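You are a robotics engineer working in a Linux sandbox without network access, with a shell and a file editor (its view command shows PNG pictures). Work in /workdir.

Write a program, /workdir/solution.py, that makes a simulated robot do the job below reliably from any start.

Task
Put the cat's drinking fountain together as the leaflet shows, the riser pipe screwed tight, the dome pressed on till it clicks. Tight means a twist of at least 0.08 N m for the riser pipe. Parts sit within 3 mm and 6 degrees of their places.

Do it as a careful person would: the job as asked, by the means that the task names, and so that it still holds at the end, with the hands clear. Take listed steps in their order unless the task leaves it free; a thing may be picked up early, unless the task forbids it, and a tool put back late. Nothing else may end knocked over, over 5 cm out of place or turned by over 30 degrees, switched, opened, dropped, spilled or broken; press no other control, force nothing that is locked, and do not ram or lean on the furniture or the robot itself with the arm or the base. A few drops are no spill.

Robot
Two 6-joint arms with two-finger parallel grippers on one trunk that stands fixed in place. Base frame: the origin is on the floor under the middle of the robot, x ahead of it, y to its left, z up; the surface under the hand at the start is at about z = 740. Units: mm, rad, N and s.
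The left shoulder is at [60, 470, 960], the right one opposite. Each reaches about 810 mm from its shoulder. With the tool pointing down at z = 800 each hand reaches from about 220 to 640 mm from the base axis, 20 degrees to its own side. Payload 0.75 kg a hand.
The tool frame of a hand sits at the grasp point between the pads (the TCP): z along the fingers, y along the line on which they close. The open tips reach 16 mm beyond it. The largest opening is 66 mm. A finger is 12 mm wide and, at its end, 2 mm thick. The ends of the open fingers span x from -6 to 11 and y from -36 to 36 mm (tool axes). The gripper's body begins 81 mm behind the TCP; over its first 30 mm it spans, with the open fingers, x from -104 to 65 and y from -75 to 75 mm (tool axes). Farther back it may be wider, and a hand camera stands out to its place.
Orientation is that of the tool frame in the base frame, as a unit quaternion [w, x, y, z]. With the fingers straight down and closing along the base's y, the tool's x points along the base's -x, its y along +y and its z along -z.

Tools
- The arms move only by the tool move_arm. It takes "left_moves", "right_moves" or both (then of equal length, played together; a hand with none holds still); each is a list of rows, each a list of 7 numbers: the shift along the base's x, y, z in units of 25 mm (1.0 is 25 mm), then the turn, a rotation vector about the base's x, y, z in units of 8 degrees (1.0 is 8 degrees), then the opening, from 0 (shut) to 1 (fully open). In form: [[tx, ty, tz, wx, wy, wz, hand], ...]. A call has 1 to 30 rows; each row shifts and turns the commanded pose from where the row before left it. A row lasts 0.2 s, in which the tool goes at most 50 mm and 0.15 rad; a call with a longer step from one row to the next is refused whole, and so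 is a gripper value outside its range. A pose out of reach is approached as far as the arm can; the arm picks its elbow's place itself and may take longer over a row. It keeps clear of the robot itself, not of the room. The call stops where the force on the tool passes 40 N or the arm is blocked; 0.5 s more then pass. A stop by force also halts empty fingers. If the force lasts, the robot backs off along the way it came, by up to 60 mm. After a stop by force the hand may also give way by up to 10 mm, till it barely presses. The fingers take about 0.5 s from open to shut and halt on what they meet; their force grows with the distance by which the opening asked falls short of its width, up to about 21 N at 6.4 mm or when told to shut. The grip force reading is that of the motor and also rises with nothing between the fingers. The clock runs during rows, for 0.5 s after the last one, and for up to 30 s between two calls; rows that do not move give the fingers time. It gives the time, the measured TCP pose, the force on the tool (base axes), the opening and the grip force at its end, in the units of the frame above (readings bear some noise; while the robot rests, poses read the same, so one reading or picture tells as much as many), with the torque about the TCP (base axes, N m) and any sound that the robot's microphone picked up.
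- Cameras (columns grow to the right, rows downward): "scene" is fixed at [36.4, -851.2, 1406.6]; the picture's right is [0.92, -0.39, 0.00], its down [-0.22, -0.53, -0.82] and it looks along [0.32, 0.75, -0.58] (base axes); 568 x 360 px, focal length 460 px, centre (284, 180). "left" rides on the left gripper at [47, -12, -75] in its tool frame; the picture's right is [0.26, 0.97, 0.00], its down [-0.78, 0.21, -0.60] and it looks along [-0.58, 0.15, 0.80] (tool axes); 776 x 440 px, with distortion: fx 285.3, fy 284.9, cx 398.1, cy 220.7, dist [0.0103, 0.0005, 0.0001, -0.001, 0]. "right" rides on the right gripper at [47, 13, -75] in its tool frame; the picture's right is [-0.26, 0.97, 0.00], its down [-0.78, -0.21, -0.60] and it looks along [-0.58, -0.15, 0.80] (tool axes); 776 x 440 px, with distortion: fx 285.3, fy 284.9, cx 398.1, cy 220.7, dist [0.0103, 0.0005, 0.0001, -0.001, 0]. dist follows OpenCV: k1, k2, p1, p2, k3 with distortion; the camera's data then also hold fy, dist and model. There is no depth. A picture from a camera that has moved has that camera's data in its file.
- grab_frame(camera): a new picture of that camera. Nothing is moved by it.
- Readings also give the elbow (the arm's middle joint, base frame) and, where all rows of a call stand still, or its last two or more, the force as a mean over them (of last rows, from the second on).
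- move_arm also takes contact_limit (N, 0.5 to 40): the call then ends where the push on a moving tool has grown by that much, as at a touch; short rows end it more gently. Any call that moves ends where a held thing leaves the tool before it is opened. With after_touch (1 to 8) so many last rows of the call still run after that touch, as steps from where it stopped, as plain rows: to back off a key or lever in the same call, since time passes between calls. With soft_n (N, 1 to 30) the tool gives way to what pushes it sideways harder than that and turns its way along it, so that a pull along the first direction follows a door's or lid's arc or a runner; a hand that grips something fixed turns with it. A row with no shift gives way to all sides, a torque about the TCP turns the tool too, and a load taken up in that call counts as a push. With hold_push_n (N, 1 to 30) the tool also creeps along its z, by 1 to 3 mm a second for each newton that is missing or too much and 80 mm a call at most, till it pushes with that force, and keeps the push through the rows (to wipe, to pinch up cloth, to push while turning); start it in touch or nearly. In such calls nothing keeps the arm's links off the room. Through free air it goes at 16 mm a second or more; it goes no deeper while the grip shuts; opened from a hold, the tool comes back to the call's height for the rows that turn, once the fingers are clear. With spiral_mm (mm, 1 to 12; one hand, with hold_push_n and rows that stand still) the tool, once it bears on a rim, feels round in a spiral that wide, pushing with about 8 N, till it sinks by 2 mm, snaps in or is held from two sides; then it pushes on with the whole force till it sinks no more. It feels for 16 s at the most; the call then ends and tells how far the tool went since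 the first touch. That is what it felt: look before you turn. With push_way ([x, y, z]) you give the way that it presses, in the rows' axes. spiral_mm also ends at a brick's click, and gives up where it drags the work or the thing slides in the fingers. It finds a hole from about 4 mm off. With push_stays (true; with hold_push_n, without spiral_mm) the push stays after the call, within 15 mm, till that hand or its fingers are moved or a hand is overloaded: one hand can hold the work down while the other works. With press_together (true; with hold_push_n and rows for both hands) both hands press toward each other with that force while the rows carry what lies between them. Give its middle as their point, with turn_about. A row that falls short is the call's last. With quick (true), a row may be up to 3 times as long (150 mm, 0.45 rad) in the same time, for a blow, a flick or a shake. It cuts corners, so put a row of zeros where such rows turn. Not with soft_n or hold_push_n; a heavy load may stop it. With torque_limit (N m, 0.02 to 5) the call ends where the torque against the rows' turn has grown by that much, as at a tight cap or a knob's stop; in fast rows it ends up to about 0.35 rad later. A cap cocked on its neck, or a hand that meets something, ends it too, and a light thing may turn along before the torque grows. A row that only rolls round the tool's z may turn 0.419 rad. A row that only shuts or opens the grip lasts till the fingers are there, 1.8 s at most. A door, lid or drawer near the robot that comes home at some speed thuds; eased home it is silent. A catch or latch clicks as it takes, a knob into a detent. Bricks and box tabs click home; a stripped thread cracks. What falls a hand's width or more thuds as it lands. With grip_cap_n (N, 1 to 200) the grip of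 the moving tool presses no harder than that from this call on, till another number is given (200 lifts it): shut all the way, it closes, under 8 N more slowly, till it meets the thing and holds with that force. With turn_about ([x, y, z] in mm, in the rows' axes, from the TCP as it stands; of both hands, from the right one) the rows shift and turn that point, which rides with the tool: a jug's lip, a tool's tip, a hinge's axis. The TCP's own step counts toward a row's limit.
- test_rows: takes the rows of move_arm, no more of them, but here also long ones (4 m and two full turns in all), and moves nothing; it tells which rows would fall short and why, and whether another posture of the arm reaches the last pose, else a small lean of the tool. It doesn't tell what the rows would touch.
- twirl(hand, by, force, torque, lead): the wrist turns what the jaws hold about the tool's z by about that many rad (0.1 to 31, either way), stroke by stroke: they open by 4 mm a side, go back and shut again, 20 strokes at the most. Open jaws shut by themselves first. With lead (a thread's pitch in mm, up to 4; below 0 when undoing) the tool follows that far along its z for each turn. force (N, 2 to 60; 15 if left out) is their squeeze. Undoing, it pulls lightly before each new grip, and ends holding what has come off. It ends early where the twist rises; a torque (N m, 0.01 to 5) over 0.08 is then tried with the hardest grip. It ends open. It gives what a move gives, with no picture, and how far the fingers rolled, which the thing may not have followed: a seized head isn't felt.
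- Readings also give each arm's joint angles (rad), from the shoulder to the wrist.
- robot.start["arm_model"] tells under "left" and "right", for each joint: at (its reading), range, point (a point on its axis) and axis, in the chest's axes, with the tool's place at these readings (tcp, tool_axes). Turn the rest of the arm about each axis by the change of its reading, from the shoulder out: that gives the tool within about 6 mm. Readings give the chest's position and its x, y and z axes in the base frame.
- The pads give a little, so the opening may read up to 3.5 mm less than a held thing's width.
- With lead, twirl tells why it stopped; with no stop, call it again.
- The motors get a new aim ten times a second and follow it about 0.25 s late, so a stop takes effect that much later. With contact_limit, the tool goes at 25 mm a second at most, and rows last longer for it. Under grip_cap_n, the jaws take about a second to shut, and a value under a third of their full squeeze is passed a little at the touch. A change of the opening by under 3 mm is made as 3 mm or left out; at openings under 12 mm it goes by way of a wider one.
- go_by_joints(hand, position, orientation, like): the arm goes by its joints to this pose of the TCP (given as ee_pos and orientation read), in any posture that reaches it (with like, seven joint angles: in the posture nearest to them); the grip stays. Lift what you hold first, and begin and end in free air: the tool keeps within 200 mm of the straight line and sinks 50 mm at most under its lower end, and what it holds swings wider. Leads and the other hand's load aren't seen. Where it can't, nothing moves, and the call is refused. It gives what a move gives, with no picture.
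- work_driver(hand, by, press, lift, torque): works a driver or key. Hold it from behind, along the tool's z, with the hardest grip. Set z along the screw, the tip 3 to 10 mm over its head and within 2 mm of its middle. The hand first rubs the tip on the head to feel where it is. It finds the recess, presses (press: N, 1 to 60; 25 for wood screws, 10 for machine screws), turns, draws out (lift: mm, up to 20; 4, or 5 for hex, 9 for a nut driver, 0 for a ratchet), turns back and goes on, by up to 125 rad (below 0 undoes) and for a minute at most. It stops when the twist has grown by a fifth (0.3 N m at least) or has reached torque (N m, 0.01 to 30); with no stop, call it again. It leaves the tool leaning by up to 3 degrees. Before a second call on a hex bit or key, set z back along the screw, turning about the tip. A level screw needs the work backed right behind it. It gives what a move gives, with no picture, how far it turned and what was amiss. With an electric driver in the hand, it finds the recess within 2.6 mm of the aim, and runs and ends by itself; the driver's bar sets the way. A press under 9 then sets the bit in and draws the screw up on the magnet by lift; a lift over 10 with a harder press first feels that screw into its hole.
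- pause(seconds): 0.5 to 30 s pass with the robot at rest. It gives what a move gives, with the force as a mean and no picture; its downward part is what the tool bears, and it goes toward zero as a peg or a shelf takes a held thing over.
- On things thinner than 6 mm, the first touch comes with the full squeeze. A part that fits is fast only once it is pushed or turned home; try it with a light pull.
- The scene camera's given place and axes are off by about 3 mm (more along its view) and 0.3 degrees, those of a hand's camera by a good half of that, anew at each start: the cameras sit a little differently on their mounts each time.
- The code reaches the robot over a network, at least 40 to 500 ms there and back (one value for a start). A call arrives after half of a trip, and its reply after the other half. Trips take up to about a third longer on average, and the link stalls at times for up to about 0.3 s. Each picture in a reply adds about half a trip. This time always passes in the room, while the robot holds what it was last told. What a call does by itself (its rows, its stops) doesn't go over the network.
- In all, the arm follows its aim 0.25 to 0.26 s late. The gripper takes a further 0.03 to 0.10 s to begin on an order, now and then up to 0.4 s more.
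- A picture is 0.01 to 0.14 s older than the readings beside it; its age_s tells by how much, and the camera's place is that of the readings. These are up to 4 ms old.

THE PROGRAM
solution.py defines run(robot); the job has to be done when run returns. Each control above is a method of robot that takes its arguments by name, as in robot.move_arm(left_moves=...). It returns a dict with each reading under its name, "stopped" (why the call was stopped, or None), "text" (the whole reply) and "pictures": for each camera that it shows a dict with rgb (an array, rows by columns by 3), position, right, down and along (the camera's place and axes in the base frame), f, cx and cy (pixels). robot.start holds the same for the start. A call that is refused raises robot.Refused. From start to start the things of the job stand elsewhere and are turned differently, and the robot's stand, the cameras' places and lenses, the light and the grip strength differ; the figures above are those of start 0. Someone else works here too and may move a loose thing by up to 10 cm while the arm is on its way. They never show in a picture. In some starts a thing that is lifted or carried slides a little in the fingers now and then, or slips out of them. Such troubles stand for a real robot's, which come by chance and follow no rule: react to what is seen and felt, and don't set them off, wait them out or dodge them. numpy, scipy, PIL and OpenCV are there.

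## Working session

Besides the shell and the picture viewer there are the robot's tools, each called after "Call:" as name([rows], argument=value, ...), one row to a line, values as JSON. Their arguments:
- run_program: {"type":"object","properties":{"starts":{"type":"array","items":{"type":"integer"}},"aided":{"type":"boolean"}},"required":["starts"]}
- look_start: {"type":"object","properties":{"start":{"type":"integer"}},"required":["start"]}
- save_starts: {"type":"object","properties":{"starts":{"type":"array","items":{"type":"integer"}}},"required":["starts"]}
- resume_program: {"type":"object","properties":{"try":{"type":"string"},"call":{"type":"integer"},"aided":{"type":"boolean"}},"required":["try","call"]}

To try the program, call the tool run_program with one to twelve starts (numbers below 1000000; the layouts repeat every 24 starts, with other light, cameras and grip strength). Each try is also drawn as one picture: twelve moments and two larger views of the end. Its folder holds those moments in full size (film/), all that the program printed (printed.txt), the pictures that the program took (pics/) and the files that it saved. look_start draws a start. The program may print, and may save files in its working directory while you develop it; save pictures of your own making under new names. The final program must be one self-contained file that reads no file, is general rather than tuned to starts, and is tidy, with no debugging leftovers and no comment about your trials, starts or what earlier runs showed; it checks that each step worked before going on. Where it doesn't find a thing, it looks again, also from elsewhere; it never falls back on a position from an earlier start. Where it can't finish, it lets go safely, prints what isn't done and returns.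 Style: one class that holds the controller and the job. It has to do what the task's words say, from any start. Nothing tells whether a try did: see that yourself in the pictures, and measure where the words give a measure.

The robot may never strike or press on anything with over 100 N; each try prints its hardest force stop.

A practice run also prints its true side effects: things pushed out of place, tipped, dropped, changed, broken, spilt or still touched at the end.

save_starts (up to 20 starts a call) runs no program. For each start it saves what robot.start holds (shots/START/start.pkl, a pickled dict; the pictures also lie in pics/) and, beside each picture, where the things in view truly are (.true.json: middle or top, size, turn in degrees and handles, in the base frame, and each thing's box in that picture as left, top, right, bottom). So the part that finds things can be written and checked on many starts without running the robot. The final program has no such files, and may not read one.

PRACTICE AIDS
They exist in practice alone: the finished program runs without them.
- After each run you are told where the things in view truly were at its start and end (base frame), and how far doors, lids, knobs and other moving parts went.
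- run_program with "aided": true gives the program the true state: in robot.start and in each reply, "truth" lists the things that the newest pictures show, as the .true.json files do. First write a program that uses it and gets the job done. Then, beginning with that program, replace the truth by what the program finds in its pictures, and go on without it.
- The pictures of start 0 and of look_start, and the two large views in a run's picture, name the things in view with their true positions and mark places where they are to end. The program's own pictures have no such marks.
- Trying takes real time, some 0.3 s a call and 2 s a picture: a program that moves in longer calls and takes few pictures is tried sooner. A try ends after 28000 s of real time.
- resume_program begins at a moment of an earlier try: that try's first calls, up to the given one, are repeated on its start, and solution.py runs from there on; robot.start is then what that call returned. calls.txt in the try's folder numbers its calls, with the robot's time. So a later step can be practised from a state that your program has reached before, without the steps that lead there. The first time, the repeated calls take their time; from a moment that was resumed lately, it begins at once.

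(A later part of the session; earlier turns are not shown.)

```bash
cd /workdir && cat src/a_geometry.py src/b_shapes.py src/c_vision.py
```

```text
"""Assembles the cat's drinking fountain with two soft arms and their hand cameras.

The arms' readings are off by millimetres and degrees, so the program keeps one Gaussian belief over
the arms' errors and the parts' poses and corrects it with every picture, by fitting outlines of the parts.
"""
import re
from itertools import product, takewhile
from types import SimpleNamespace as Record

import cv2
import numpy as np
from scipy.spatial import ConvexHull
from scipy.spatial.transform import Rotation

HANDS = ('left', 'right')
SIDE = {'left': 1, 'right': -1}
TABLE = 740.
FULL_OPENING = 66.
TIP = 16.


# ---------------------------------------------------------------------------------------------- poses

def rot(vector):
    return Rotation.from_rotvec(vector).as_matrix()


def rotvec(matrix):
    return Rotation.from_matrix(matrix).as_rotvec()


def rot_y(a):
    return np.array([[np.cos(a), 0, np.sin(a)], [0, 1, 0], [-np.sin(a), 0, np.cos(a)]])


def rot_z(a):
    return np.array([[np.cos(a), -np.sin(a), 0], [np.sin(a), np.cos(a), 0], [0, 0, 1]])


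def pose(position=(0, 0, 0), rotation=np.eye(3)):
    T = np.eye(4)
    T[:3, :3], T[:3, 3] = rotation, position
    return T


def upright(x, y, z, yaw=0.):
    return pose((x, y, z), rot_z(yaw))


def pointing_down(position, yaw=0., lean=0.):
    """A tool pose whose camera looks along yaw; lean swings the fingers that way."""
    return pose(position, rot_z(yaw) @ rot_y(np.pi - lean))


def inverse(T):
    return pose(-T[:3, :3].T @ T[:3, 3], T[:3, :3].T)


def transform(T, points):
    return np.asarray(points, float) @ T[:3, :3].T + T[:3, 3]


def nudged(T, twist):
    """T shifted, and turned about its own origin."""
    return pose(T[:3, 3] + twist[:3], rot(twist[3:]) @ T[:3, :3])


def difference(A, B):
    """The twist that takes B to A."""
    return np.r_[A[:3, 3] - B[:3, 3], rotvec(A[:3, :3] @ B[:3, :3].T)]


def between(A, B, step):
    """Poses from A on to B, at most a step apart."""
    twist = difference(B, A)
    count = int(np.linalg.norm(twist * [1, 1, 1, 100, 100, 100]) / step) + 1
    return [nudged(A, twist * k / count) for k in range(1, count + 1)]


def raised(T, height):
    return pose((0, 0, height)) @ T


def yaw_of(T):
    return np.arctan2(T[1, 0], T[0, 0])


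def tilt_of(T):
    return np.arccos(np.clip(T[2, 2], -1, 1))


def carry_over(lever):
    """Maps a twist to the same motion told at a point that far away."""
    x, y, z = lever
    M = np.eye(6)
    M[:3, 3:] = [[0, z, -y], [-z, 0, x], [y, -x, 0]]
    return M


def in_axes(T):
    return np.kron(np.eye(2), T[:3, :3])


# ----------------------------------------------------------------------------------------------- arms

UPPER_ARM, FOREARM, HAND = np.array([59.55, 0, 300.]), 300., 199.8
JOINT_SIGNS = {'left': np.array([-1, 1, 1, -1, 1, -1.]), 'right': np.ones(6)}
JOINT_LOW = np.array([-2.9, -1.7, .62, -1.5, .3, -2.9])
JOINT_HIGH = np.array([2.9, 1.15, 2.7, 1.5, 2.1, 2.9])
SAG = np.array([0, 2.3, 1.8, 7, 7, 0]) / 1000               # rad per N m of weight
COMPLIANCE = np.array([9, 9.5, 10, 7, 25, 73]) / 1000       # rad per N m in the force readings
SLACK = np.array([4.5, 12, 9, 2.7, 2.4, 6.5]) / 1000        # lead of the command at which a joint slips
SCATTER = np.array([2.5, 3, 5, 3, 4, 4]) / 1000             # how far from its aim a joint comes to rest
BASE_FRONT, BASE_TOP = 180., 835.
HAND_CORNERS = np.array([(x, y * side, z) for side in (1, -1) for x, y, z in (
    (-6, 36, 16), (11, 36, 16), (-30, 52, -25), (24, 52, -25), (-35, 59, -45), (28, 59, -45), (65, 35, -60))])
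USUAL_LOAD = np.array([0, 7.5, 3.8, 0, 0, 0])


def shoulder(hand):
    return np.array([60., 470. * SIDE[hand], 960.])


def chain(hand, q):
    """The tool's pose, the joints' axes and a point on each axis."""
    R1 = rot_z(q[0])
    R2 = R1 @ rot_y(q[1])
    R3 = R2 @ rot_y(q[2])
    R4 = R3 @ rot_z(q[3])
    R5 = R4 @ rot_y(q[4])
    elbow = shoulder(hand) + R2 @ UPPER_ARM
    wrist = elbow + R3[:, 2] * FOREARM
    axes = np.array([R1[:, 2], R1[:, 1], R2[:, 1], R3[:, 2], R4[:, 1], R5[:, 2]])
    points = np.array([shoulder(hand), shoulder(hand), elbow, wrist, wrist, wrist])
    return pose(wrist + R5[:, 2] * HAND, R5 @ rot_z(q[5])), axes, points


def forward(hand, q):
    return chain(hand, q)[0]


def jacobian(hand, q):
    T, axes, points = chain(hand, q)
    return np.vstack([np.cross(axes, T[:3, 3] - points).T, axes.T])


def solve_joints(hand, T):
    """Joint angles with the elbow up; out of reach, the arm is stretched toward the pose."""
    d = T[:3, 3] - T[:3, 2] * HAND - shoulder(hand)
    upper, crook = np.linalg.norm(UPPER_ARM), np.arctan2(UPPER_ARM[0], UPPER_ARM[2])
    bend = np.arccos(np.clip((d @ d - upper ** 2 - FOREARM ** 2) / (2 * upper * FOREARM), -1, 1))
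    waist = np.arctan2(d[1], d[0])
    pitch = np.arctan2(np.hypot(*d[:2]), d[2]) - np.arctan2(FOREARM * np.sin(bend), upper + FOREARM * np.cos(bend))
    M = (rot_z(waist) @ rot_y(pitch + bend)).T @ T[:3, :3]
    return np.array([waist, pitch - crook, bend + crook,
                     np.arctan2(M[1, 2], M[0, 2]), tilt_of(M), np.arctan2(M[2, 1], -M[2, 0])])


def within_reach(hand, T, reach=580.):
    """The pose, drawn level toward the shoulder as far as need be."""
    d = T[:3, 3] - T[:3, 2] * HAND - shoulder(hand)
    share = min(1, np.sqrt(reach ** 2 - d[2] ** 2) / np.hypot(*d[:2]))
    return pose((*(share - 1) * d[:2], 0)) @ T


def weight_torque(hand, q, load=0.):
    """What the weights of the arm and of a load in kg put on each joint, in N m."""
    T, axes, points = chain(hand, q)
    masses = ((.8, .3 * points[0] + .7 * points[2], 2), (.85, .45 * points[2] + .55 * points[3], 4),
              (.9, transform(T, (-10, 0, 85 - HAND)), 6), (load, T[:3, 3], 6))
    torque = np.zeros(6)
    for mass, centre, carriers in masses:
        lever = centre - points
        torque += .0098 * mass * (lever[:, 0] * axes[:, 1] - lever[:, 1] * axes[:, 0]) * (np.arange(6) < carriers)
    return torque


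# ---------------------------------------------------------------------------------------------- parts

def ring(radius, z, count=40):
    a = np.arange(count) * 2 * np.pi / count
    return np.c_[radius * np.cos(a), radius * np.sin(a), np.full(count, z)]


def frame(length, width, z, radius=0., x=0., y=0.):
    """A level rectangle with rounded corners."""
    corners = []
    for k, (sx, sy) in enumerate(((1, 1), (-1, 1), (-1, -1), (1, -1))):
        for a in (k + np.linspace(0, 1, 5 if radius else 1)) * np.pi / 2:
            corners.append((x + sx * (length / 2 - radius) + radius * np.cos(a),
                            y + sy * (width / 2 - radius) + radius * np.sin(a), z))
    return np.array(corners)


def block(length, width, low, high, radius=0., x=0., y=0.):
    return np.vstack([frame(length, width, z, radius, x, y) for z in (low, high)])


def walls(length, width, low, high, thickness, x=0.):
    """Four walls round a rectangle."""
    return ([block(thickness, width, low, high, x=x + s * (length + thickness) / 2) for s in (1, -1)]
            + [block(length, thickness, low, high, x=x, y=s * (width + thickness) / 2) for s in (1, -1)])


def soft_block(length, width, height, radius):
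    """A block with all its edges rounded."""
    return np.vstack([block(length - 2 * inset, width - 2 * inset, rise, height - rise, radius - inset + .01)
                      for inset, rise in radius * np.array([(0, 1), (.3, .3), (1, 0)])])


def turned(*profile, count=40):
    return np.vstack([ring(radius, z, count) for radius, z in profile])


def rod(radius, low, high, count=40):
    return turned((radius, low), (radius, high), count=count)


def curve(points, channel, contrast, role='edge', trust=1., signed=True):
    """A closed edge, the 'hull' of the points, or their hull where it is the 'skyline' of the whole part.

    The contrast is the least step in the channel from outside to inside."""
    return Record(points=points, channel=channel, sign=signed * np.sign(contrast), contrast=abs(contrast), role=role, trust=trust)


def glints(*edges, role='edge'):
    """Edges of bright steel, whose sides may be lighter or darker."""
    return [curve(points, 'light', 3, role, signed=False) for points in edges]


def make_shape(curves, solids, mark=None, dots=(), bore=None, is_round=False, plain=None):
    """A mark is the blob that gives a part away: channel, sign, height, radius and how far off its middle may be.

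    The plain curves, if given, are those by which it is first known."""
    corners = np.vstack(solids)
    return Record(curves=curves, plain=plain or curves, mark=mark, dots=np.reshape(dots, (-1, 3)), bore=bore, is_round=is_round,
                  solids=[np.unique(ConvexHull(s).equations.round(3), axis=0) for s in solids],
                  low=corners.min(0), high=corners.max(0), radius=np.hypot(*corners.T[:2]).max())


def make_shapes():
    """The parts as they lie, with z = 0 at the foot."""
    both = (1, -1)
    pump, stud = soft_block(44, 36, 32.4, 2.7), turned((4.8, 32), (4.8, 40), (4.3, 41))
    foam, carbon = soft_block(16, 34, 30, 2.2), soft_block(45, 90, 15, 2.2)
    spigot = turned((5.7, 80), (5.7, 94.3), (5, 95))
    pipe = [curve(rod(8, 0, 83.8), 'orange', 5, 'skyline'), curve(spigot, 'orange', 6, 'skyline'), curve(ring(2.7, 95), 'red', -9)]
    dome = turned((20, 0), *[(.3 + 19.7 * np.cos(a), 12.5 + 10 * np.sin(a)) for a in np.linspace(0, np.pi / 2, 7)])
    return {
        'basin': make_shape(
            [curve(np.vstack([block(200, 150, 6, 62, 12.5), frame(188, 138, 0, 6.5)]), 'blue', 3, 'hull', .15),
             curve(frame(45.1, 37.1, 15), 'red', -8), curve(frame(93, 43, 15), 'red', 8),
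             *[curve(frame(17.1, 35.1, 15, x=34.55 * s), 'red', -8) for s in both]],
            [block(2.5, 140, 0, 62, x=98.7 * s) for s in both] + [block(190, 2.5, 0, 62, y=73.7 * s) for s in both]
            + [block(8, 110, 0, 42, x=94 * s) for s in both] + walls(86.2, 37.1, 6, 15, 3)
            + [block(3.4, 37.1, 6, 15, x=24.3 * s) for s in both], mark=('blue', 1, 30, 60, 90)),
        'pump': make_shape(
            [curve(pump, 'light', 1, 'skyline', .5, signed=False)] + 3 * [curve(stud, 'light', 12, 'hull')],
            [pump, rod(4.8, 32, 41, 16)], mark=('light', 1, 37, 5, 8),
            plain=[curve(pump, 'light', -2.5, 'skyline'), curve(stud, 'light', 12, 'hull')]),
        'foam': make_shape([curve(foam, 'yellow', 5, 'hull')], [foam], mark=('yellow', 1, 17, 14, 14)),
        'pipe': make_shape(
            pipe + [curve(ring(8, 0), 'orange', 5)], [rod(8, 0, 83.8, 20), rod(5.7, 80, 95, 20)],
            mark=('orange', 1, 55, 10, 30), is_round=True, plain=pipe),
        'deck': make_shape(
            [curve(frame(189, 139, 4.6, 8), 'red', 12), curve(ring(8.5, 17), 'light', -12), curve(ring(14.9, 17), 'light', 4),
             *[curve(frame(46.4, 91.2, 8.8, x=55 * s), 'light', -3) for s in both]],
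            [block(189, 139, 0, 4.6, 8), rod(14.9, 0, 17, 20), *[wall for s in both for wall in walls(46.4, 91.2, 0, 8.8, 2.5, 55 * s)]],
            mark=('white', 1, 5, 55, 60), bore=(8.5, 0, 17),
            dots=[(55 * s + 9.68 * (i - 1.5), 10.34 * (j - 3.5), 4.6) for s in both for i in range(4) for j in range(8)]),
        'filter': make_shape(
            [curve(carbon, 'green', 3.5, 'hull'), *[curve(frame(34.4, 37.1, 15, y=21.2 * s), 'green', -5) for s in both]],
            [carbon], mark=('green', 1, 10, 28, 35)),
        'dish': make_shape(
            glints(frame(200.2, 150.2, 16.2), frame(195.7, 145.7, 16.2), frame(184.3, 134.2, 9.1), ring(8.65, 26), ring(14.8, 26)),
            [block(192, 142, 0, 9), rod(14.8, 0, 26, 20), *walls(195.7, 145.7, 6, 16.2, 2.2)],
            mark=('light', -1, 26, 8, 8), bore=(8.5, 0, 26), dots=[(78 * s, 15 * (j - 3), 9.1) for s in both for j in range(7)],
            plain=[curve(frame(200, 150, 16.2), 'light', 6), curve(ring(8.5, 26), 'light', -10), curve(ring(14.7, 26), 'light', 2.5)]),
        'spacer': make_shape(
            glints(rod(13.7, 0, 22), role='hull') + glints(ring(13.7, 22), ring(8.7, 22), ring(9, 0)),
            [rod(13.7, 0, 22, 20)], mark=('light', -1, 22, 7, 8), bore=(9, 0, 22), is_round=True,
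            plain=[curve(rod(13.5, 0, 22), 'light', 3, 'hull'), curve(ring(8.5, 22), 'light', -11)]),
        'saucer': make_shape(
            [curve(rod(41.8, 7.9, 9), 'teal', 6, 'hull'), curve(ring(8.4, 18), 'teal', -5), curve(ring(13.4, 18), 'light', 3.5)],
            [rod(41.8, 2, 5, 20), rod(13.4, 0, 18, 20)], mark=('teal', 1, 9, 36, 25), bore=(8.4, 0, 18), is_round=True),
        'dome': make_shape(
            [curve(dome, 'light', 1.7, 'hull', signed=False), curve(ring(2.4, 22.3), 'light', -6)],
            [turned((19.8, 0), (19.8, 12.4), (14, 19.2), (4, 22), count=16)], mark=('teal', 1, 13, 18, 14), is_round=True,
            plain=[curve(dome, 'teal', 4, 'hull'), curve(ring(2.4, 22.3), 'light', -6)]),
        'socket': make_shape([], [rod(13, 0, 15, 12)], is_round=True),
        'tray': make_shape([curve(frame(300, 260, 11, 12), 'light', -4, trust=.01)], walls(288, 248, 0, 11, 6)),
    }


def make_finger(side):
    """A finger in the tool's axes, with the origin on its pad."""
    blade = np.array([(8.8, 0, 16.3), (-1.2, 0, 16.3), (8.8, 1.6, 16.3), (-1.2, 1.6, 16.3), (-24.6, 5.9, -54), (-24.6, 26, -54),
                      (20.5, 4.4, -39.6), (20.5, 24, -39.6), (-24, 7, -64), (18, 8, -64), (-24, 26, -64), (18, 26, -64)])
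    root = np.array([(x, y, z) for y in (6, 27) for x, z in
                     ((20, -37), (26, -41), (28.5, -48), (26, -55), (19, -59), (10, -80), (-22, -80), (0, -40))])
    blade, root = blade * [1, side, 1], root * [1, side, 1]
    return make_shape([curve(blade, 'light', -8, 'skyline')], [blade, root])


def finger_skin(opening):
    """Points all over both fingers, in the tool's axes."""
    points = []
    for depth in np.arange(0, 96, 4.):
        low, high = max(-1.2 - depth / 3, -25), 28.5 if depth > 52 else 8.8 + .21 * depth
        points += [(x, side * (opening / 2 + y), TIP - depth) for x in np.linspace(low, high, 7)
                   for y in np.linspace(0, min(1.6 + .4 * depth, 26), 3) for side in (1, -1)]
    return np.array(points)


def distance_to(shape, T, points):
    """About how near the points come to a shape."""
    points = transform(inverse(T), points)
    return min((points @ planes[:, :3].T + planes[:, 3]).max(1).min() for planes in shape.solids)


BASIN_RIM = np.vstack([(1 - s) * frame(200, 150, 3, 12) + s * np.roll(frame(200, 150, 3, 12), 1, 0) for s in np.arange(10) / 10])
SHAPES = make_shapes()
FINGERS = {side: make_finger(side) for side in (1, -1)}


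# ------------------------------------------------------------------------------------------- pictures

CHANNELS = {'light': (.34, .33, .33), 'red': (1, 0, 0), 'blue': (-1, 0, .6), 'yellow': (.5, .5, -1), 'green': (-.5, 1, -.5),
            'orange': (1, -.5, -.5), 'teal': (-1, .5, .5), 'white': (1.5, 0, -.8)}


def make_view(picture):
    axes = Rotation.from_matrix(np.array([picture['right'], picture['down'], picture['along']]).T).as_matrix()
    return Record(pose=pose(picture['position'], axes), rgb=np.asarray(picture['rgb'], np.float32), layers={},
                  focal=np.array([picture['f'], picture.get('fy', picture['f'])]),
                  centre=np.array([picture['cx'], picture['cy']]) - .5, distortion=picture.get('dist', np.zeros(5)))


def layer(view, channel, blur=.7):
    if (channel, blur) not in view.layers:
        view.layers[channel, blur] = cv2.GaussianBlur(view.rgb @ np.float32(CHANNELS[channel]), (0, 0), blur)
    return view.layers[channel, blur]


def slope(view, channel, blur):
    """The channel's gradient, levelled off so that strong edges count alike."""
    if (channel, -blur) not in view.layers:
        g = np.dstack(np.gradient(layer(view, channel, blur))[::-1]) * np.float32(blur)
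        view.layers[channel, -blur] = view.free[..., None] * g / np.sqrt((g ** 2).sum(2, keepdims=True) + 40)
    return view.layers[channel, -blur]


def project(view, X):
    """Pixels of points given in the camera's axes."""
    x, y = (np.clip(X[..., k] / np.maximum(X[..., 2], 1), -4, 4) for k in (0, 1))
    k1, k2, p1, p2, k3 = view.distortion
    r = x * x + y * y
    swell = 1 + r * (k1 + r * (k2 + r * k3))
    return np.stack([x * swell + 2 * p1 * x * y + p2 * (r + 2 * x * x),
                     y * swell + 2 * p2 * x * y + p1 * (r + 2 * y * y)], -1) * view.focal + view.centre


def sample(image, pixels, border=cv2.BORDER_REPLICATE):
    values = cv2.remap(image, pixels.reshape(len(pixels), -1, 2).astype(np.float32), None, cv2.INTER_LINEAR, borderMode=border)
    return values.reshape(pixels.shape[:-1] + image.shape[2:])


def hidden(shape, points, eye, margin, beyond=False):
    """Whether the shape, grown by margin, lies on the way from the eye to each point (all in its own axes)."""
    rays = points - eye
    covered = np.zeros(len(points), bool)
    nearest = np.clip(-(rays @ eye) / (rays ** 2).sum(1), 0, 9 if beyond else 1)
    close = np.linalg.norm(eye + nearest[:, None] * rays, axis=1) < np.hypot(shape.radius, max(shape.high[2], -shape.low[2])) + 9
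    for planes in shape.solids if close.any() else ():
        rate = rays[close] @ planes[:, :3].T + 1e-9
        t = (margin - planes[:, :3] @ eye - planes[:, 3]) / rate
        covered[close] |= np.where(rate < 0, t, 0).max(1) < np.where(rate > 0, t, 9).min(1).clip(None, 9 if beyond else 1)
    if shape.bore and not beyond:
        radius, low, high = shape.bore
        through = np.ones(len(points), bool)
        for z in (high, np.maximum(points[:, 2], low)):
            crossing = eye + rays * ((z - eye[2]) / (rays[:, 2] - 1e-9))[:, None]
            through &= np.hypot(*crossing.T[:2]) < radius - margin
        covered &= ~through
    return covered


def in_sight(view, T, points, screens):
    """Which points of a thing at T lie in the picture and behind none of the screens (shape, pose, margin)."""
    X = transform(inverse(view.pose) @ T, points)
    pixels = project(view, X)
    seen = (X[:, 2] > 25) & (pixels > 4).all(1) & (pixels < np.array(view.rgb.shape[1::-1]) - 5).all(1)
    for shape, place, margin in screens:
        if seen.any():
            back = inverse(place)
            seen[seen] = ~hidden(shape, transform(back @ T, points[seen]), transform(back, view.pose[:3, 3]), margin)
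    return seen


def outline(view, shape, T, spacing):
    """Points along the curves that the shape doesn't hide itself, with inward normals in the picture."""
    C = inverse(view.pose) @ T
    eye = inverse(C)[:3, 3]
    pieces = []
    for index, line in enumerate(shape.curves):
        corners = line.points
        if line.role != 'edge':
            ahead = corners.mean(0) - eye
            across = np.cross(ahead, (.6, .8, 0))
            basis = np.array([across, np.cross(ahead, across), ahead])
            X = (corners - eye) @ (basis.T / np.linalg.norm(basis, axis=1))
            if X[:, 2].min() < 1:
                continue
            corners = corners[cv2.convexHull(np.float32(X[:, :2] / X[:, 2:]), returnPoints=False, clockwise=True)[:, 0]]
        sides = np.roll(corners, -1, 0) - corners
        rays = corners + sides / 2 - eye
        lengths = np.linalg.norm(np.cross(sides, rays), axis=1) / (rays ** 2).sum(1) * view.focal[0] + 1e-9
        ends = np.cumsum(lengths)
        count = int(np.clip(ends[-1] / spacing, 10, 250))
        along = (np.arange(count) + .5) * ends[-1] / count
        k = np.searchsorted(ends, along)
        points = corners[k] + sides[k] * (1 - (ends[k] - along) / lengths[k])[:, None]
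        keep = ~hidden(shape, points, eye, -.6, beyond=line.role == 'skyline')
        pieces.append(np.c_[points, sides[k] / np.linalg.norm(sides[k], axis=1)[:, None], np.full(count, index)][keep])
    table = np.vstack(pieces + [np.zeros((0, 7))])
    points = table[:, :3]
    tangents = project(view, transform(C, points + .05 * table[:, 3:6])) - project(view, transform(C, points))
    normals = tangents[:, ::-1] * [1, -1] / (np.linalg.norm(tangents, axis=1)[:, None] + 1e-12)
    return points, normals, table[:, 6].astype(int)


def signed(line, steps):
    return line.sign * steps if line.sign else np.abs(steps)


def find_edges(view, shape, T, screens, reach):
    """For each outline point in sight: the point, its normal, the likeliest edge pixel nearby, its clarity and trust."""
    points, normals, curves = outline(view, shape, T, 4.)
    seen = in_sight(view, T, points, screens)
    points, normals, curves = points[seen], normals[seen], curves[seen]
    pixels = project(view, transform(inverse(view.pose) @ T, points))
    strength = np.zeros(len(points))
    offsets = np.arange(-reach - 1.5, reach + 1.6, .5)
    for index in np.unique(curves):
        own, line = curves == index, shape.curves[index]
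        n = normals[own, None, None]
        strips = pixels[own, None, None] + offsets[:, None, None] * n + np.arange(-1, 2)[:, None] * n[..., ::-1] * [1, -1]
        profile = sample(layer(view, line.channel), strips).mean(2)
        step = signed(line, profile[:, 4:] - profile[:, :-4]) / 2
        before, peak, after = step[:, :-2], step[:, 1:-1], step[:, 2:]
        merit = np.where((peak >= before) & (peak > after), peak, 0) * np.exp(-(offsets[3:-3] / reach) ** 2)
        best = np.arange(len(merit)), merit.argmax(1)
        between = (before - after)[best] / np.minimum((before - 2 * peak + after)[best], -1e-6)
        pixels[own] += (offsets[3:-3][best[1]] + .25 * between.clip(-1, 1))[:, None] * normals[own]
        strength[own] = peak[best] * (merit[best] > 0) / line.contrast
    return points, normals, pixels, np.clip(strength - .6, 0, 1), np.array([line.trust for line in shape.curves])[curves]


def find_dots(view, shape, T, screens):
    """The like for the small dark holes; each counts once along each of the picture's axes."""
    wider = [(other, place, margin + 3) for other, place, margin in screens] + [(shape, T, -.3)]
    points = shape.dots[in_sight(view, T, shape.dots, wider)]
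    if not len(points):
        return points, np.zeros((0, 2)), np.zeros((0, 2)), np.zeros(0), np.zeros(0)
    C = inverse(view.pose) @ T
    patch = np.array([(x, y, 0) for x in range(-6, 7) for y in range(-6, 7) if x * x + y * y <= 36]) * .75
    centres = points.copy()
    for _ in range(3):
        grey = sample(layer(view, 'light'), project(view, transform(C, centres[:, None] + patch)))
        light, dark = np.percentile(grey, 60, axis=1), grey.min(1)
        mass = np.maximum((.6 * light + .4 * dark)[:, None] - grey, 0) + 1e-9
        mass /= mass.sum(1, keepdims=True)
        centres += mass @ patch
    weights = np.clip((light - dark - 10) / 25, 0, 1) * (mass @ (patch ** 2).sum(1) < 5.3)
    return (np.repeat(points, 2, 0), np.tile(np.eye(2), (len(points), 1)),
            np.repeat(project(view, transform(C, centres)), 2, 0), np.repeat(weights, 2), np.full(2 * len(points), 3.))


def drawn_in(view, T, share):
    """T moved toward the camera by that share of the way."""
    return pose(share * (view.pose[:3, 3] - T[:3, 3])) @ T


def align(view, shape, T, span, swing, zoom=0.):
    """The best match of the outline within span mm and swing rad of T, and within zoom of its size; coarse to fine."""
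    pixel = np.linalg.norm(T[:3, 3] - view.pose[:3, 3]) / view.focal[0]
    swing = 0 if shape.is_round else swing
    step = max(span / 9, 1.5 * pixel)
    while True:
        blur = round(max(1.2, .6 * step / pixel), 1)
        grid = np.arange(-np.ceil(span / step), np.ceil(span / step) + 1) * step
        shifts = np.array([(x, y, 0) for x in grid for y in grid])
        turn = 1.6 * step / shape.radius
        best = -np.inf, T
        for angle, nearer in product(np.linspace(-swing, swing, 2 * int(np.ceil(swing / turn)) + 1), {0, zoom, -zoom}):
            trial = nudged(drawn_in(view, T, nearer), [0, 0, 0, 0, 0, angle])
            points, normals, curves = outline(view, shape, trial, max(5., 2 * blur))
            X = transform(inverse(view.pose) @ trial, points)[:, None] + shifts @ view.pose[:3, :3]
            score = np.zeros(len(shifts))
            for index in np.unique(curves):
                own, line = curves == index, shape.curves[index]
                slopes = sample(slope(view, line.channel, blur), project(view, X[own]), cv2.BORDER_CONSTANT)
                score += signed(line, np.einsum('psk,pk->ps', slopes, normals[own])).sum(0)
            score /= np.sqrt(len(points) + 1)
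            if score.max() > best[0]:
                best = score.max(), pose(shifts[score.argmax()]) @ trial
        T = best[1]
        if step < 2 * pixel:
            return T
        span, swing, step, zoom = 1.2 * step, min(swing, 1.2 * turn), max(step / 3, 1.5 * pixel), zoom / 2


def pixel_rates(view, points, normals, origin):
    """How far world points move along their normals in the picture, per twist about origin."""
    X = transform(inverse(view.pose), points)
    scaled = normals * view.focal / X[:, 2:]
    rate = np.c_[scaled, -(scaled * X[:, :2]).sum(1) / X[:, 2]] @ view.pose[:3, :3].T
    return np.c_[rate, np.cross(points - origin, rate)]


def fit(view, shapes, expected, starts, covariance, screens, reaches=(7, 5, 3.5, 2.5, 2)):
    """Fits the camera and the shapes to the picture, given the covariance of their twists from where they are expected.

    Gives the poses, the picture's information (matrix and vector), and for each shape how many points
    were in sight and the share of them that met an edge."""
    camera = view.pose
    expected, poses = [camera] + expected, [camera] + starts
    twists = np.concatenate([difference(a, b) for a, b in zip(poses, expected)])
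    for reach in reaches:
        carried = poses[0] @ inverse(camera)
        matches = []
        for k, shape in enumerate(shapes, 1):
            cover = [(other, carried @ place, margin) for other, place, margin in screens]
            cover += [(other, poses[j], 1.) for j, other in enumerate(shapes, 1) if j != k]
            found = [find_edges(view, shape, poses[k], cover, reach)]
            if reach < 4:
                found.append(find_dots(view, shape, poses[k], cover))
            matches.append([np.concatenate(column) for column in zip(*found)])
        for cutoff in (1.5 * reach, reach, max(.7 * reach, 1.5)):
            matrix, vector, scores = np.zeros_like(covariance), np.zeros(len(covariance)), []
            for k, (points, normals, pixels, weights, trust) in enumerate(matches, 1):
                points = transform(poses[k], points)
                miss = ((pixels - project(view, transform(inverse(view.pose), points))) * normals).sum(1)
                trust = trust * weights * np.maximum(1 - (miss / cutoff) ** 2, 0) ** 2 / (.5 * reach) ** 2
                J = np.zeros((len(points), len(covariance)))
                J[:, :6] = -pixel_rates(view, points, normals, poses[0][:3, 3])
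                J[:, 6 * k:6 * k + 6] = pixel_rates(view, points, normals, poses[k][:3, 3])
                matrix += J.T @ (J * trust[:, None])
                vector += J.T @ (trust * (miss + J @ twists))
                scores.append(Record(count=len(points), share=((np.abs(miss) < 1.2) & (weights > .2)).sum() / max(len(points), 1)))
            twists = covariance @ np.linalg.solve(np.eye(len(covariance)) + matrix @ covariance, vector)
            poses = [nudged(T, twist) for T, twist in zip(expected, twists.reshape(-1, 6))]
            view.pose = poses[0]
    view.pose = camera
    surprise = twists @ np.linalg.solve(covariance, twists)
    return Record(poses=poses[1:], camera=poses[0], matrix=matrix, vector=vector, scores=scores, surprise=surprise)


def blobs(view, shape, screens, count):
    """Places on the table where the shape's mark shows, the plainest first."""
    channel, sign, height, radius, _ = shape.mark
    step = max(2., radius / 6)
    grid = np.stack(np.meshgrid(np.arange(150, 740, step), np.arange(-700, 700, step), [TABLE + 2 + height]), -1)[:, :, 0]
    pixels = project(view, transform(inverse(view.pose), grid))
    valid = sample(view.free, pixels, cv2.BORDER_CONSTANT)
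    values = sign * sample(layer(view, channel), pixels) * valid
    (inner, seen), (outer, around) = [[cv2.GaussianBlur(image, (0, 0), share * radius / step) for image in (values, valid)]
                                      for share in (.55, 1.4)]
    contrast = (inner / (seen + .01) - outer / (around + .01)) * np.minimum(seen, .7) / .7
    peaks = (contrast == cv2.dilate(contrast, np.ones((7, 7)))) & (contrast > 4) & ((inner > 0) | (sign < 0))
    places = grid[peaks][np.argsort(-contrast[peaks])]
    for other, T, margin in screens:
        places = places[~hidden(other, transform(inverse(T), places), transform(inverse(T), view.pose[:3, 3]), margin, True)]
    return places[:count, :2]
```

```bash
cd /workdir && cat src/k_class.py src/m_motion.py
```

```text
# -------------------------------------------------------------------------------------------- the job

ORDER = ('basin', 'pump', 'foam 1', 'foam 2', 'pipe', 'deck', 'filter 1', 'filter 2', 'dish', 'spacer', 'saucer', 'dome')
PARTS = ('basin', 'deck', 'dish', 'saucer', 'filter 1', 'filter 2', 'pipe', 'dome', 'foam 1', 'foam 2', 'pump', 'spacer')
TRAYS = {'tray 1': 'deck', 'tray 2': 'dish'}
FOUND_AFTER = {'tray 1': ['deck'], 'dish': ['deck'], 'tray 2': ['dish'], 'spacer': ['deck', 'dish', 'saucer'], 'dome': ['saucer']}
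THINGS = PARTS + tuple(TRAYS) + ('socket',)
JOINTS, FLEX, MOUNT, DRIFT = slice(0, 6), slice(6, 12), slice(12, 18), slice(18, 24)
ARM_SPREAD = np.r_[.02, .02, .02, .05, .03, .035, 0, .0015, .0025, .01, .01, 0, 1.5, 1.5, 1.8, .003, .003, .003,
                   .5, .5, .5, .0015, .0015, .0015]
PICTURE_SPREAD = np.r_[.1, .1, .15, .0007, .0007, .0007]
SLIP_SPREAD = np.r_[.4, .25, .4, .007, .025, .007]
OUTLINE_SPREAD = np.r_[.12, .12, .25, .003, .003, .001]
MASSES = {'pump': .07, 'deck': .13, 'dish': .19}
SAFE_HEIGHT = 925.
PITCH, TIGHT, BEARING = 1.5, .08, 2.5
PAD = np.array([3.8, 0, 10.])


def pocket(height, length, width):
    """A close fit round a part's foot, met at that height above the seat."""
    size = np.array([length, width])
    return Record(height=height, past=max(height - 2.5, 2.2), corner=size / 2, tilt=np.minimum(5.5 / size, .2),
                  inset=min(size.min() / 5.5, 4.2), dip=3.8, back=6, play=0)


def peg(height, radius):
    """A close fit in a part's bore."""
    return Record(height=height, past=height - 2.5, corner=np.full(2, .7 * radius), tilt=np.full(2, .085),
                  inset=-1.1, dip=2.5, back=6, play=0)


def wide(height, play=2., depth=2.5, back=6):
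    """A fit that is met by sight alone and passed at that depth; a part that catches is drawn back and tried aside by the play."""
    return Record(height=height, past=height - depth, inset=0, back=back, play=play)


def task(on, seats, gates, width, hold, force, yaws=(0, np.pi), leans=(0, .1, .2, .3, .4, .5, .6, -.1, -.2)):
    """How a part goes in: its seats on another part, the fits on its way down, and how it is held; the first lean is the best."""
    return Record(on=on, seats=seats, gates=gates, width=width, hold=hold, force=force, yaws=yaws, leans=leans)


ROUND = np.arange(24) * np.pi / 12
TASKS = {
    'pump': task('basin', [(0, 0, 6)], [pocket(9, 44, 36)], 36, (0, 0, 22), 200),
    'foam': task('basin', [(34.55, 0, 6), (-34.55, 0, 6)], [pocket(9, 16, 34)], 32.5, (0, 0, 21), 5),
    'pipe': task('pump', [(0, 0, 32.4)], [wide(9, .7, 4, 1)], 16, (0, 0, 72), 200, ROUND, (0,)),
    'deck': task('basin', [(0, 0, 42)], [wide(91), peg(80, 8.5), wide(20)], 30, (0, 0, 13), 200, ROUND),
    'filter': task('deck', [(55, 0, 4.6), (-55, 0, 4.6)], [pocket(4.2, 45, 90)], 45, (-20, 0, 14), 12,
                   (np.pi / 2, -np.pi / 2), (.26, .35, .45, .55, .18, .1, 0)),
    'dish': task('basin', [(0, 0, 56)], [wide(77), peg(66, 8.5), wide(6)], 29.4, (0, 0, 19), 200, ROUND),
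    'spacer': task('dish', [(0, 0, 26)], [wide(51), peg(40, 9)], 27, (0, 0, 13), 15, ROUND),
    'saucer': task('spacer', [(0, 0, 22)], [wide(29), peg(18, 9)], 26.8, (0, 0, 14), 15, ROUND),
    'dome': task('pipe', [(0, 0, 85)], [wide(10)], 39.6, (0, 0, 9), 200, ROUND),
}


class Fountain:
    def __init__(self, robot):
        self.robot = robot
        self.arms = {
            hand: Record(name=hand, slot=24 * k, error=np.zeros(24), q=None, read_bias=np.zeros(6), opening=FULL_OPENING,
                         calibrated=False,
                         lead=np.c_[np.zeros(6), SLACK], lead_cov=np.array([np.diag([0, (.2 * s) ** 2]) for s in SLACK]))
            for k, hand in enumerate(HANDS)}
        self.things = {name: Record(name=name, slot=48 + 6 * k, shape=SHAPES[name.split()[0]], task=TASKS.get(name.split()[0]),
                                    parent=None, offset=None, seat=None, home=None, higher=0.)
                       for k, name in enumerate(THINGS)}
        self.covariance = np.diag(np.r_[ARM_SPREAD, ARM_SPREAD, np.zeros(6 * len(THINGS))] ** 2)
        self.done, self.clicked, self.witness = [], False, None
        self.take_readings(robot.start)
        for hand, arm in self.arms.items():
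            arm.mount = inverse(forward(hand, arm.q)) @ make_view(robot.start['pictures'][hand]).pose
            self.find_aim(hand)

    # ------------------------------------------------------------------------------------------ belief

    def weight(self, hand, q):
        return weight_torque(hand, q, sum(MASSES.get(name, 0) for name, thing in self.things.items() if thing.parent == hand))

    def joint_error(self, hand, q):
        error = self.arms[hand].error
        return error[JOINTS] + error[FLEX] * (self.weight(hand, q) - USUAL_LOAD)

    def tool(self, hand):
        """Where the tool truly is."""
        arm = self.arms[hand]
        return nudged(forward(hand, arm.q + self.joint_error(hand, arm.q)), arm.error[DRIFT])

    def joints_for(self, hand, T):
        """The joint readings at which the tool truly is at T."""
        q = solve_joints(hand, nudged(T, -self.arms[hand].error[DRIFT]))
        return q - self.joint_error(hand, q - self.arms[hand].error[JOINTS])

    def note_joints(self, hand, q):
        """Takes new joint angles; what was learnt of the error at the old ones fades with the way gone."""
        arm = self.arms[hand]
        if arm.q is not None:
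            kept = np.exp(-np.linalg.norm((q - arm.q) * [1, 1, .6, .6, .4, .3]) / .5)
            own = arm.slot + np.arange(24)[DRIFT]
            arm.error[DRIFT] *= kept
            self.covariance[own] *= kept
            self.covariance[:, own] *= kept
            self.covariance[own, own] += (1 - kept ** 2) * ARM_SPREAD[DRIFT] ** 2
        arm.q = q

    def where(self, name):
        if name is None or name in HANDS:
            return self.tool(name) if name else np.eye(4)
        return self.where(self.things[name].parent) @ self.things[name].offset

    def sensitivity(self, name, point):
        """The twist, at a point, of a tool or thing per change of the belief."""
        rates = np.zeros((6, len(self.covariance)))
        if name in HANDS:
            arm = self.arms[name]
            J = jacobian(name, arm.q + self.joint_error(name, arm.q))
            rates[:, arm.slot:arm.slot + 24] = np.c_[J, J * (self.weight(name, arm.q) - USUAL_LOAD), np.zeros((6, 6)), np.eye(6)]
        elif name:
            thing = self.things[name]
            rates = self.sensitivity(thing.parent, self.where(name)[:3, 3])
            rates[:, thing.slot:thing.slot + 6] = in_axes(self.where(thing.parent))
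        return carry_over(point - self.where(name)[:3, 3]) @ rates

    def attach(self, name, parent, T, spread):
        """Believes afresh that a thing is at T, and that it goes along with parent: a hand, a thing or None."""
        thing = self.things[name]
        own = thing.slot + np.arange(6)
        base = self.where(parent)
        axes = in_axes(base)
        thing.parent, thing.offset = parent, inverse(base) @ T
        self.covariance[own] = self.covariance[:, own] = 0
        self.covariance[np.ix_(own, own)] = axes.T @ np.diag(np.square(spread)) @ axes

    def loosen(self, name, spread):
        """Allows for a thing's having moved; what is held moves about the pads, in the tool's axes."""
        thing = self.things[name]
        own = thing.slot + np.arange(6)
        rates = carry_over(thing.offset[:3, 3] - PAD) if thing.parent in HANDS else in_axes(self.where(thing.parent)).T
        self.covariance[np.ix_(own, own)] += rates @ np.diag(np.square(spread)) @ rates.T

    def forget(self, name):
        self.things[name].parent = self.things[name].offset = None

    def known(self, name):
        thing = self.things[name]
        return thing.offset is not None and (thing.parent not in self.things or self.known(thing.parent))

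    def fingers(self, hand):
        return [(FINGERS[side], self.tool(hand) @ pose((0, side * self.arms[hand].gap / 2, 0))) for side in (1, -1)]

    # ------------------------------------------------------------------------------------------ seeing

    def take_view(self, hand, picture=None):
        arm = self.arms[hand]
        view = make_view(picture or self.robot.grab_frame(camera=hand)['pictures'][hand])
        q = solve_joints(hand, view.pose @ inverse(arm.mount))
        arm.read_bias += .5 * (q - arm.read - arm.read_bias)
        self.note_joints(hand, q)
        view.hand, view.pose = hand, self.camera(hand)
        rows, columns = view.rgb.shape[:2]
        pixels = np.stack(np.meshgrid(np.arange(2, columns, 4), np.arange(2, rows, 4)), -1).reshape(-1, 2)
        far = np.c_[(pixels - view.centre) / view.focal, np.ones(len(pixels))] * 200
        free = in_sight(view, view.pose, far, [(shape, T, 3.) for shape, T in self.fingers(hand)])
        view.free = cv2.resize(np.float32(free).reshape(-1, len(range(2, columns, 4))), (columns, rows))
        return view

    def camera(self, hand):
        arm = self.arms[hand]
        return self.tool(hand) @ nudged(arm.mount, arm.error[MOUNT])

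    def camera_sensitivity(self, hand):
        rates = self.sensitivity(hand, self.camera(hand)[:3, 3])
        rates[:, self.arms[hand].slot + np.arange(24)[MOUNT]] = in_axes(self.tool(hand))
        return rates

    def screens(self, but=()):
        """All that may hide something, with the margins to keep from it."""
        return ([(shape, T, 2.5) for hand in HANDS for shape, T in self.fingers(hand)]
                + [(thing.shape, self.where(name), 1.) for name, thing in self.things.items()
                   if self.known(name) and name not in but and name not in TRAYS])

    def match(self, view, shapes, poses, rates, screens, starts=None, **options):
        """Fits shapes whose poses depend on the belief by these rates; changes nothing."""
        view.pose = self.camera(view.hand)
        rates = np.vstack([self.camera_sensitivity(view.hand)] + rates)
        covariance = rates @ self.covariance @ rates.T + np.diag(np.r_[PICTURE_SPREAD, np.tile(OUTLINE_SPREAD, len(shapes))] ** 2)
        if starts is None:
            starts = []
            for k, (shape, T) in enumerate(zip(shapes, poses), 1):
                relative = np.zeros((6, len(covariance)))
                relative[:, :6], relative[:, 6 * k:6 * k + 6] = -carry_over(T[:3, 3] - view.pose[:3, 3]), np.eye(6)
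                spread = np.sqrt(np.diag(relative @ covariance @ relative.T))
                pixel = np.linalg.norm(T[:3, 3] - view.pose[:3, 3]) / view.focal[0]
                span = 3 * spread[:3].max()
                starts.append(align(view, shape, T, span, min(3 * spread[5], np.pi / 2)) if span > 7 * pixel else T)
        result = fit(view, shapes, poses, starts, covariance, screens, **options)
        result.rates, result.covariance = rates, covariance
        result.sought = [start is not T for start, T in zip(starts, poses)]
        return result

    def match_things(self, view, names, starts=None, shapes=None):
        poses = [self.where(name) for name in names]
        return self.match(view, shapes or [self.things[name].shape for name in names], poses,
                          [self.sensitivity(name, T[:3, 3]) for name, T in zip(names, poses)], self.screens(names), starts)

    def absorb(self, view, result):
        """Corrects the belief by a match."""
        link = self.covariance @ result.rates.T
        gain = link @ np.linalg.inv(np.eye(len(result.matrix)) + result.matrix @ result.covariance)
        change = gain @ result.vector
        self.covariance -= gain @ result.matrix @ link.T
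        self.covariance = (self.covariance + self.covariance.T) / 2
        for arm in self.arms.values():
            arm.error += change[arm.slot:arm.slot + 24]
        for thing in self.things.values():
            if thing.offset is not None:
                thing.offset = nudged(thing.offset, change[thing.slot:thing.slot + 6])
        view.pose = self.camera(view.hand)

    def shown(self, view, name):
        """How many points of a thing's outline the picture should show, and what share of all they are."""
        T = self.where(name)
        points = outline(view, self.things[name].shape, T, 4.)[0]
        count = in_sight(view, T, points, self.screens([name])).sum()
        return count, count / max(len(points), 1)

    def calibrate_camera(self, view):
        """Tells from the open fingers how the camera sits on its hand."""
        shapes, poses = map(list, zip(*self.fingers(view.hand)))
        rates = [self.sensitivity(view.hand, T[:3, 3]) for T in poses]
        result = self.match(view, shapes, poses, rates, [], poses, reaches=(16, 10, 6, 3.5, 2))
        if min(score.share for score in result.scores) > .75 and result.surprise < 40:
            self.absorb(view, result)
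            return True
        return False

    def is_landmark(self, view, name):
        """Whether a thing is seen from near and steep enough to go by; the pipe gives way to a part held on it."""
        ray, held = view.pose[:3, 3] - self.where(name)[:3, 3], self.held_by(view.hand)
        if name == 'pipe' and held and self.things[held].shape.bore:
            if (np.abs(self.where(held)[:3, 3] - self.where(name)[:3, 3]) < (10, 10, 80)).all():
                return False
        return np.linalg.norm(ray) < min(520, 2.2 * ray[2])

    def observe(self, view, wanted=None):
        """Corrects the belief by the things that the picture shows as expected; tells which these are."""
        names = [name for name in PARTS if self.known(name) and self.shown(view, name)[0] >= 16
                 and (name == wanted or self.is_landmark(view, name))]
        while names:
            result = self.match_things(view, names)
            shares = [score.share * (score.count >= 12) - (.5 + .16 * sought if name == 'basin' else .7)
                      for name, score, sought in zip(names, result.scores, result.sought)]
            if min(shares) >= 0:
                self.absorb(view, result)
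                break
            del names[int(np.argmin(shares))]
        return names

    def ground(self, name, x, y):
        """The height of what a loose thing stands on, and the doubt about it."""
        if name == 'basin' or name in TRAYS:
            return TABLE, .1
        if name in TRAYS.values():
            return TABLE + 4, .3
        trays = [transform(inverse(self.where(tray)), (x, y, TABLE)) for tray in TRAYS if self.known(tray)]
        if any((np.abs(point) < SHAPES['tray'].high).all() for point in trays):
            return TABLE + 4, .3
        return (TABLE, .3) if len(trays) == 2 else (TABLE + 2, 2)

    def detect(self, view, name):
        """Seeks a thing that stands anywhere in the picture."""
        shape = Record(**vars(self.things[name].shape))
        shape.curves = shape.plain
        self.forget(name)
        if not all(map(self.known, FOUND_AFTER.get(name, ()))):
            return False
        if name in TRAYS:
            places, span = [self.where(TRAYS[name])[:2, 3]], 100
        else:
            places, span = blobs(view, shape, self.screens(), 3), shape.mark[4]
        rates = self.camera_sensitivity(view.hand)[2]
        best, zoom = None, .045 * (np.sqrt(rates @ self.covariance @ rates) * shape.radius > 300)
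        for x, y in places:
            start = align(view, shape, upright(x, y, self.ground(name, x, y)[0]), span, np.pi / 2, zoom)
            height, doubt = self.ground(name, *start[:2, 3])
            T = drawn_in(view, start, (height - start[2, 3]) / (view.pose[2, 3] - start[2, 3]))
            spread = [30, 30, doubt, .002, .002, .3]
            self.attach(name, None, T, spread)
            result = self.match_things(view, [name], [start], [shape])
            score, visible = result.scores[0], self.shown(view, name)[1]
            enough = visible > .4 and score.share > .8 if name in TRAYS else visible > .6 and score.share > .7
            if enough and score.count >= 16 and result.surprise < 30 and not (best and best[0] > score.share):
                best = score.share, T, spread, result
        self.forget(name)
        if best:
            self.attach(name, None, *best[1:3])
            self.absorb(view, best[3])
        return bool(best)

    def sight(self, hand, name):
        """Takes a picture and tells whether it shows a thing, allowing for its having shifted a little."""
        view = self.take_view(hand)
        if name in self.observe(view, name):
            return True
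        if not self.known(name) or self.shown(view, name)[0] < 16:
            return False
        before, trials = self.covariance, []
        for size, least in ((0, .38 if name == 'basin' else .48), (3, .6), (10, .66)):
            tipping = .01 * size * (self.things[name].parent is not None)
            self.covariance = before.copy()
            self.loosen(name, size * SLIP_SPREAD if self.things[name].parent in HANDS
                        else [size, size, 50 * tipping, tipping, tipping, .02 * size])
            result = self.match_things(view, [name])
            trials.append((result.scores[0].share * (result.scores[0].count >= 12) - least, self.covariance, result))
        merit, covariance, result = max(trials, key=lambda trial: trial[0])
        self.covariance = covariance if merit >= 0 else before
        if merit >= 0:
            self.absorb(view, result)
        return merit >= 0
    # ------------------------------------------------------------------------------------------ motion

    def take_readings(self, reply):
        self.reply = reply
        self.clicked |= bool(re.search('heard:.*(snap|click)', reply['text']))
        for hand, arm in self.arms.items():
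            q = np.array(reply[hand + '_joint angles'])[[0, 1, 3, 4, 5, 6]] * JOINT_SIGNS[hand]
            J, miss = jacobian(hand, q)[:3], reply[hand + '_ee_pos'] - forward(hand, q)[:3, 3]
            arm.read = q + J.T @ np.linalg.solve(J @ J.T + 1e4 * np.eye(3), miss)
            arm.gap = reply[hand + '_finger_gap']
            self.note_joints(hand, arm.read + arm.read_bias)

    def find_aim(self, hand):
        """Tells from the motors' torque where the robot holds the command, which some calls move."""
        arm = self.arms[hand]
        _, axes, points = chain(hand, arm.q)
        torque = (np.cross(axes, points[3] - points) @ self.reply[hand + '_contact_force'] / 1000
                  + axes @ self.reply[hand + '_wrist_torque'])
        arm.aim = forward(hand, arm.q - SAG * self.weight(hand, arm.q) - COMPLIANCE * torque)
        arm.lead[:, 0] = 0
        arm.lead_cov[:, 0, :] = arm.lead_cov[:, :, 0] = 0
        arm.lead_cov[:, 0, 0] = .004 ** 2

    def drive(self, hand, path, free=True, push=(0, 0, 0), **options):
        """Plays joint waypoints, each led by what its joints need to overcome weight and friction and to push."""
        arm = self.arms[hand]
        start = arm.q.copy()
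        steps = np.diff(np.vstack([start, path]), axis=0)
        ways = np.sign(steps) * np.clip(np.abs(steps).sum(0) / .003, 0, 1)
        rows = []
        pushes = np.vstack([np.zeros(3), np.broadcast_to(push, (len(path), 3))]) / 1000
        for q, way, force in zip(np.vstack([start, path]), np.vstack([ways[:1], ways]), pushes):
            lead = arm.lead[:, 0] + way * arm.lead[:, 1] + COMPLIANCE * (force @ jacobian(hand, q)[:3])
            aim = forward(hand, q - SAG * self.weight(hand, q) + lead)
            twist = difference(aim, arm.aim)
            parts = int(max(np.linalg.norm(twist[:3]) / 49, np.linalg.norm(twist[3:]) / .148)) + 1
            rows += [[*(twist[:3] / 25 / parts), *(np.degrees(twist[3:]) / 8 / parts), arm.opening / FULL_OPENING]] * parts
            arm.aim = aim
        for first in range(0, len(rows), 30):
            self.take_readings(self.robot.move_arm(**{hand + '_moves': rows[first:first + 30]}, **options))
            stopped = self.reply['stopped'] or 'out of reach' in self.reply['text']
            if stopped:
                self.find_aim(hand)
            self.check_hold(hand)
            if stopped:
                return False
        if free and np.abs(path[-1] - arm.q).max() > .022:
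            self.find_aim(hand)
        elif free:
            self.learn_lead(hand, ways[-1], path[-1] - arm.q, arm.q - start)
        return True

    def held_by(self, hand):
        return next((name for name, thing in self.things.items() if thing.parent == hand), None)

    def check_hold(self, hand):
        name = self.held_by(hand)
        if name and (self.arms[hand].gap < self.things[name].task.width - 9 or 'left the' in (self.reply['stopped'] or '')):
            raise InterruptedError(f'the {name} slipped out of the fingers')

    def learn_lead(self, hand, way, miss, moved):
        """Filters each joint's steady offset and its slack from how far it ended short."""
        arm = self.arms[hand]
        arm.lead_cov += np.diag([1, .1]) * (.0005 ** 2 + .002 ** 2 * np.linalg.norm(moved))
        for j in range(6):
            slipped = np.sign(way[j] if abs(way[j]) == 1 else moved[j] * (abs(moved[j]) > .002))
            if slipped:
                h = np.array([1, slipped])
                gain = arm.lead_cov[j] @ h / (h @ arm.lead_cov[j] @ h + SCATTER[j] ** 2 + (.01 * moved[j]) ** 2)
                arm.lead[j] += gain * np.clip(miss[j] + (way[j] - slipped) * arm.lead[j, 1], -.01, .01)
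                arm.lead_cov[j] -= np.outer(gain, h @ arm.lead_cov[j])
        arm.lead[:, 1] = np.clip(arm.lead[:, 1], .4 * SLACK, 2 * SLACK)

    def line(self, hand, start, goal, step):
        """Joint waypoints of a straight move that eases out and keeps the wrist's roll within its range."""
        rolls = [self.joints_for(hand, T)[5] for T in (start, goal)]
        ends = [T @ pose(rotation=rot_z(-roll)) for T, roll in zip((start, goal), rolls)]
        twist, roll = difference(ends[1], ends[0]), rolls[1] - rolls[0]
        turn = np.linalg.norm(twist[3:] + roll * goal[:3, 2])
        count = int(max(np.linalg.norm(twist[:3]) / step, turn / min(.13, step / 150))) + 1
        shares = np.r_[np.arange(1, count), count - .5, count - .2, count] / count
        return [self.joints_for(hand, nudged(ends[0], s * twist) @ pose(rotation=rot_z(rolls[0] + s * roll))) for s in shares]

    def move(self, hand, *goals, step=35., **options):
        """Takes the true tool through these poses; step is the way per row."""
        path = []
        for start, goal in zip((self.tool(hand),) + goals, goals):
            path += self.line(hand, start, goal, step)
        return self.drive(hand, path, **options)

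    def settle(self, hand, goal):
        """Goes to a pose in free air, and again till it is met closely."""
        for _ in range(3):
            if not self.move(hand, goal, step=6):
                return False
            if np.abs(difference(self.tool(hand), goal)[:3]).max() < 1.3:
                break
        return True

    def grip(self, hand, opening, force=200):
        self.arms[hand].opening = opening
        self.take_readings(self.robot.move_arm(**{hand + '_moves': [[0] * 6 + [opening / FULL_OPENING]]}, grip_cap_n=force))

    def travel(self, hand, goal, height=SAFE_HEIGHT):
        """Goes to a pose by way of a safe height, with the other hand out of the way."""
        for other in HANDS:
            if other != hand and SIDE[other] * self.tool(other)[1, 3] < 340:
                self.park(other)
        return self.move(hand, *self.route(hand, goal, height))

    def park(self, hand):
        self.move(hand, *self.route(hand, pointing_down((290, 400 * SIDE[hand], 990)), SAFE_HEIGHT))

    def route(self, hand, goal, height):
        ends = self.tool(hand), goal
        return [within_reach(hand, raised(T, height - T[2, 3])) for T in ends if T[2, 3] < height] + [goal]

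    def reaches(self, hand, T, margin=0.):
        """Whether the joints allow a pose and it keeps the hand off the robot's base."""
        q = self.joints_for(hand, T)
        corners = transform(forward(hand, q), HAND_CORNERS)
        return ((q > JOINT_LOW + margin).all() and (q < JOINT_HIGH - margin).all()
                and ((corners[:, 0] > BASE_FRONT + 8) | (corners[:, 2] > BASE_TOP)).all())

    def room(self, T, opening, but):
        """How far the fingers of a tool at T stay from the things around."""
        points = transform(T, finger_skin(opening))
        return min([distance_to(thing.shape, self.where(name), points) for name, thing in self.things.items()
                    if self.known(name) and name not in but
                    and np.linalg.norm(self.where(name)[:2, 3] - T[:2, 3]) < thing.shape.radius + 80], default=50)
```

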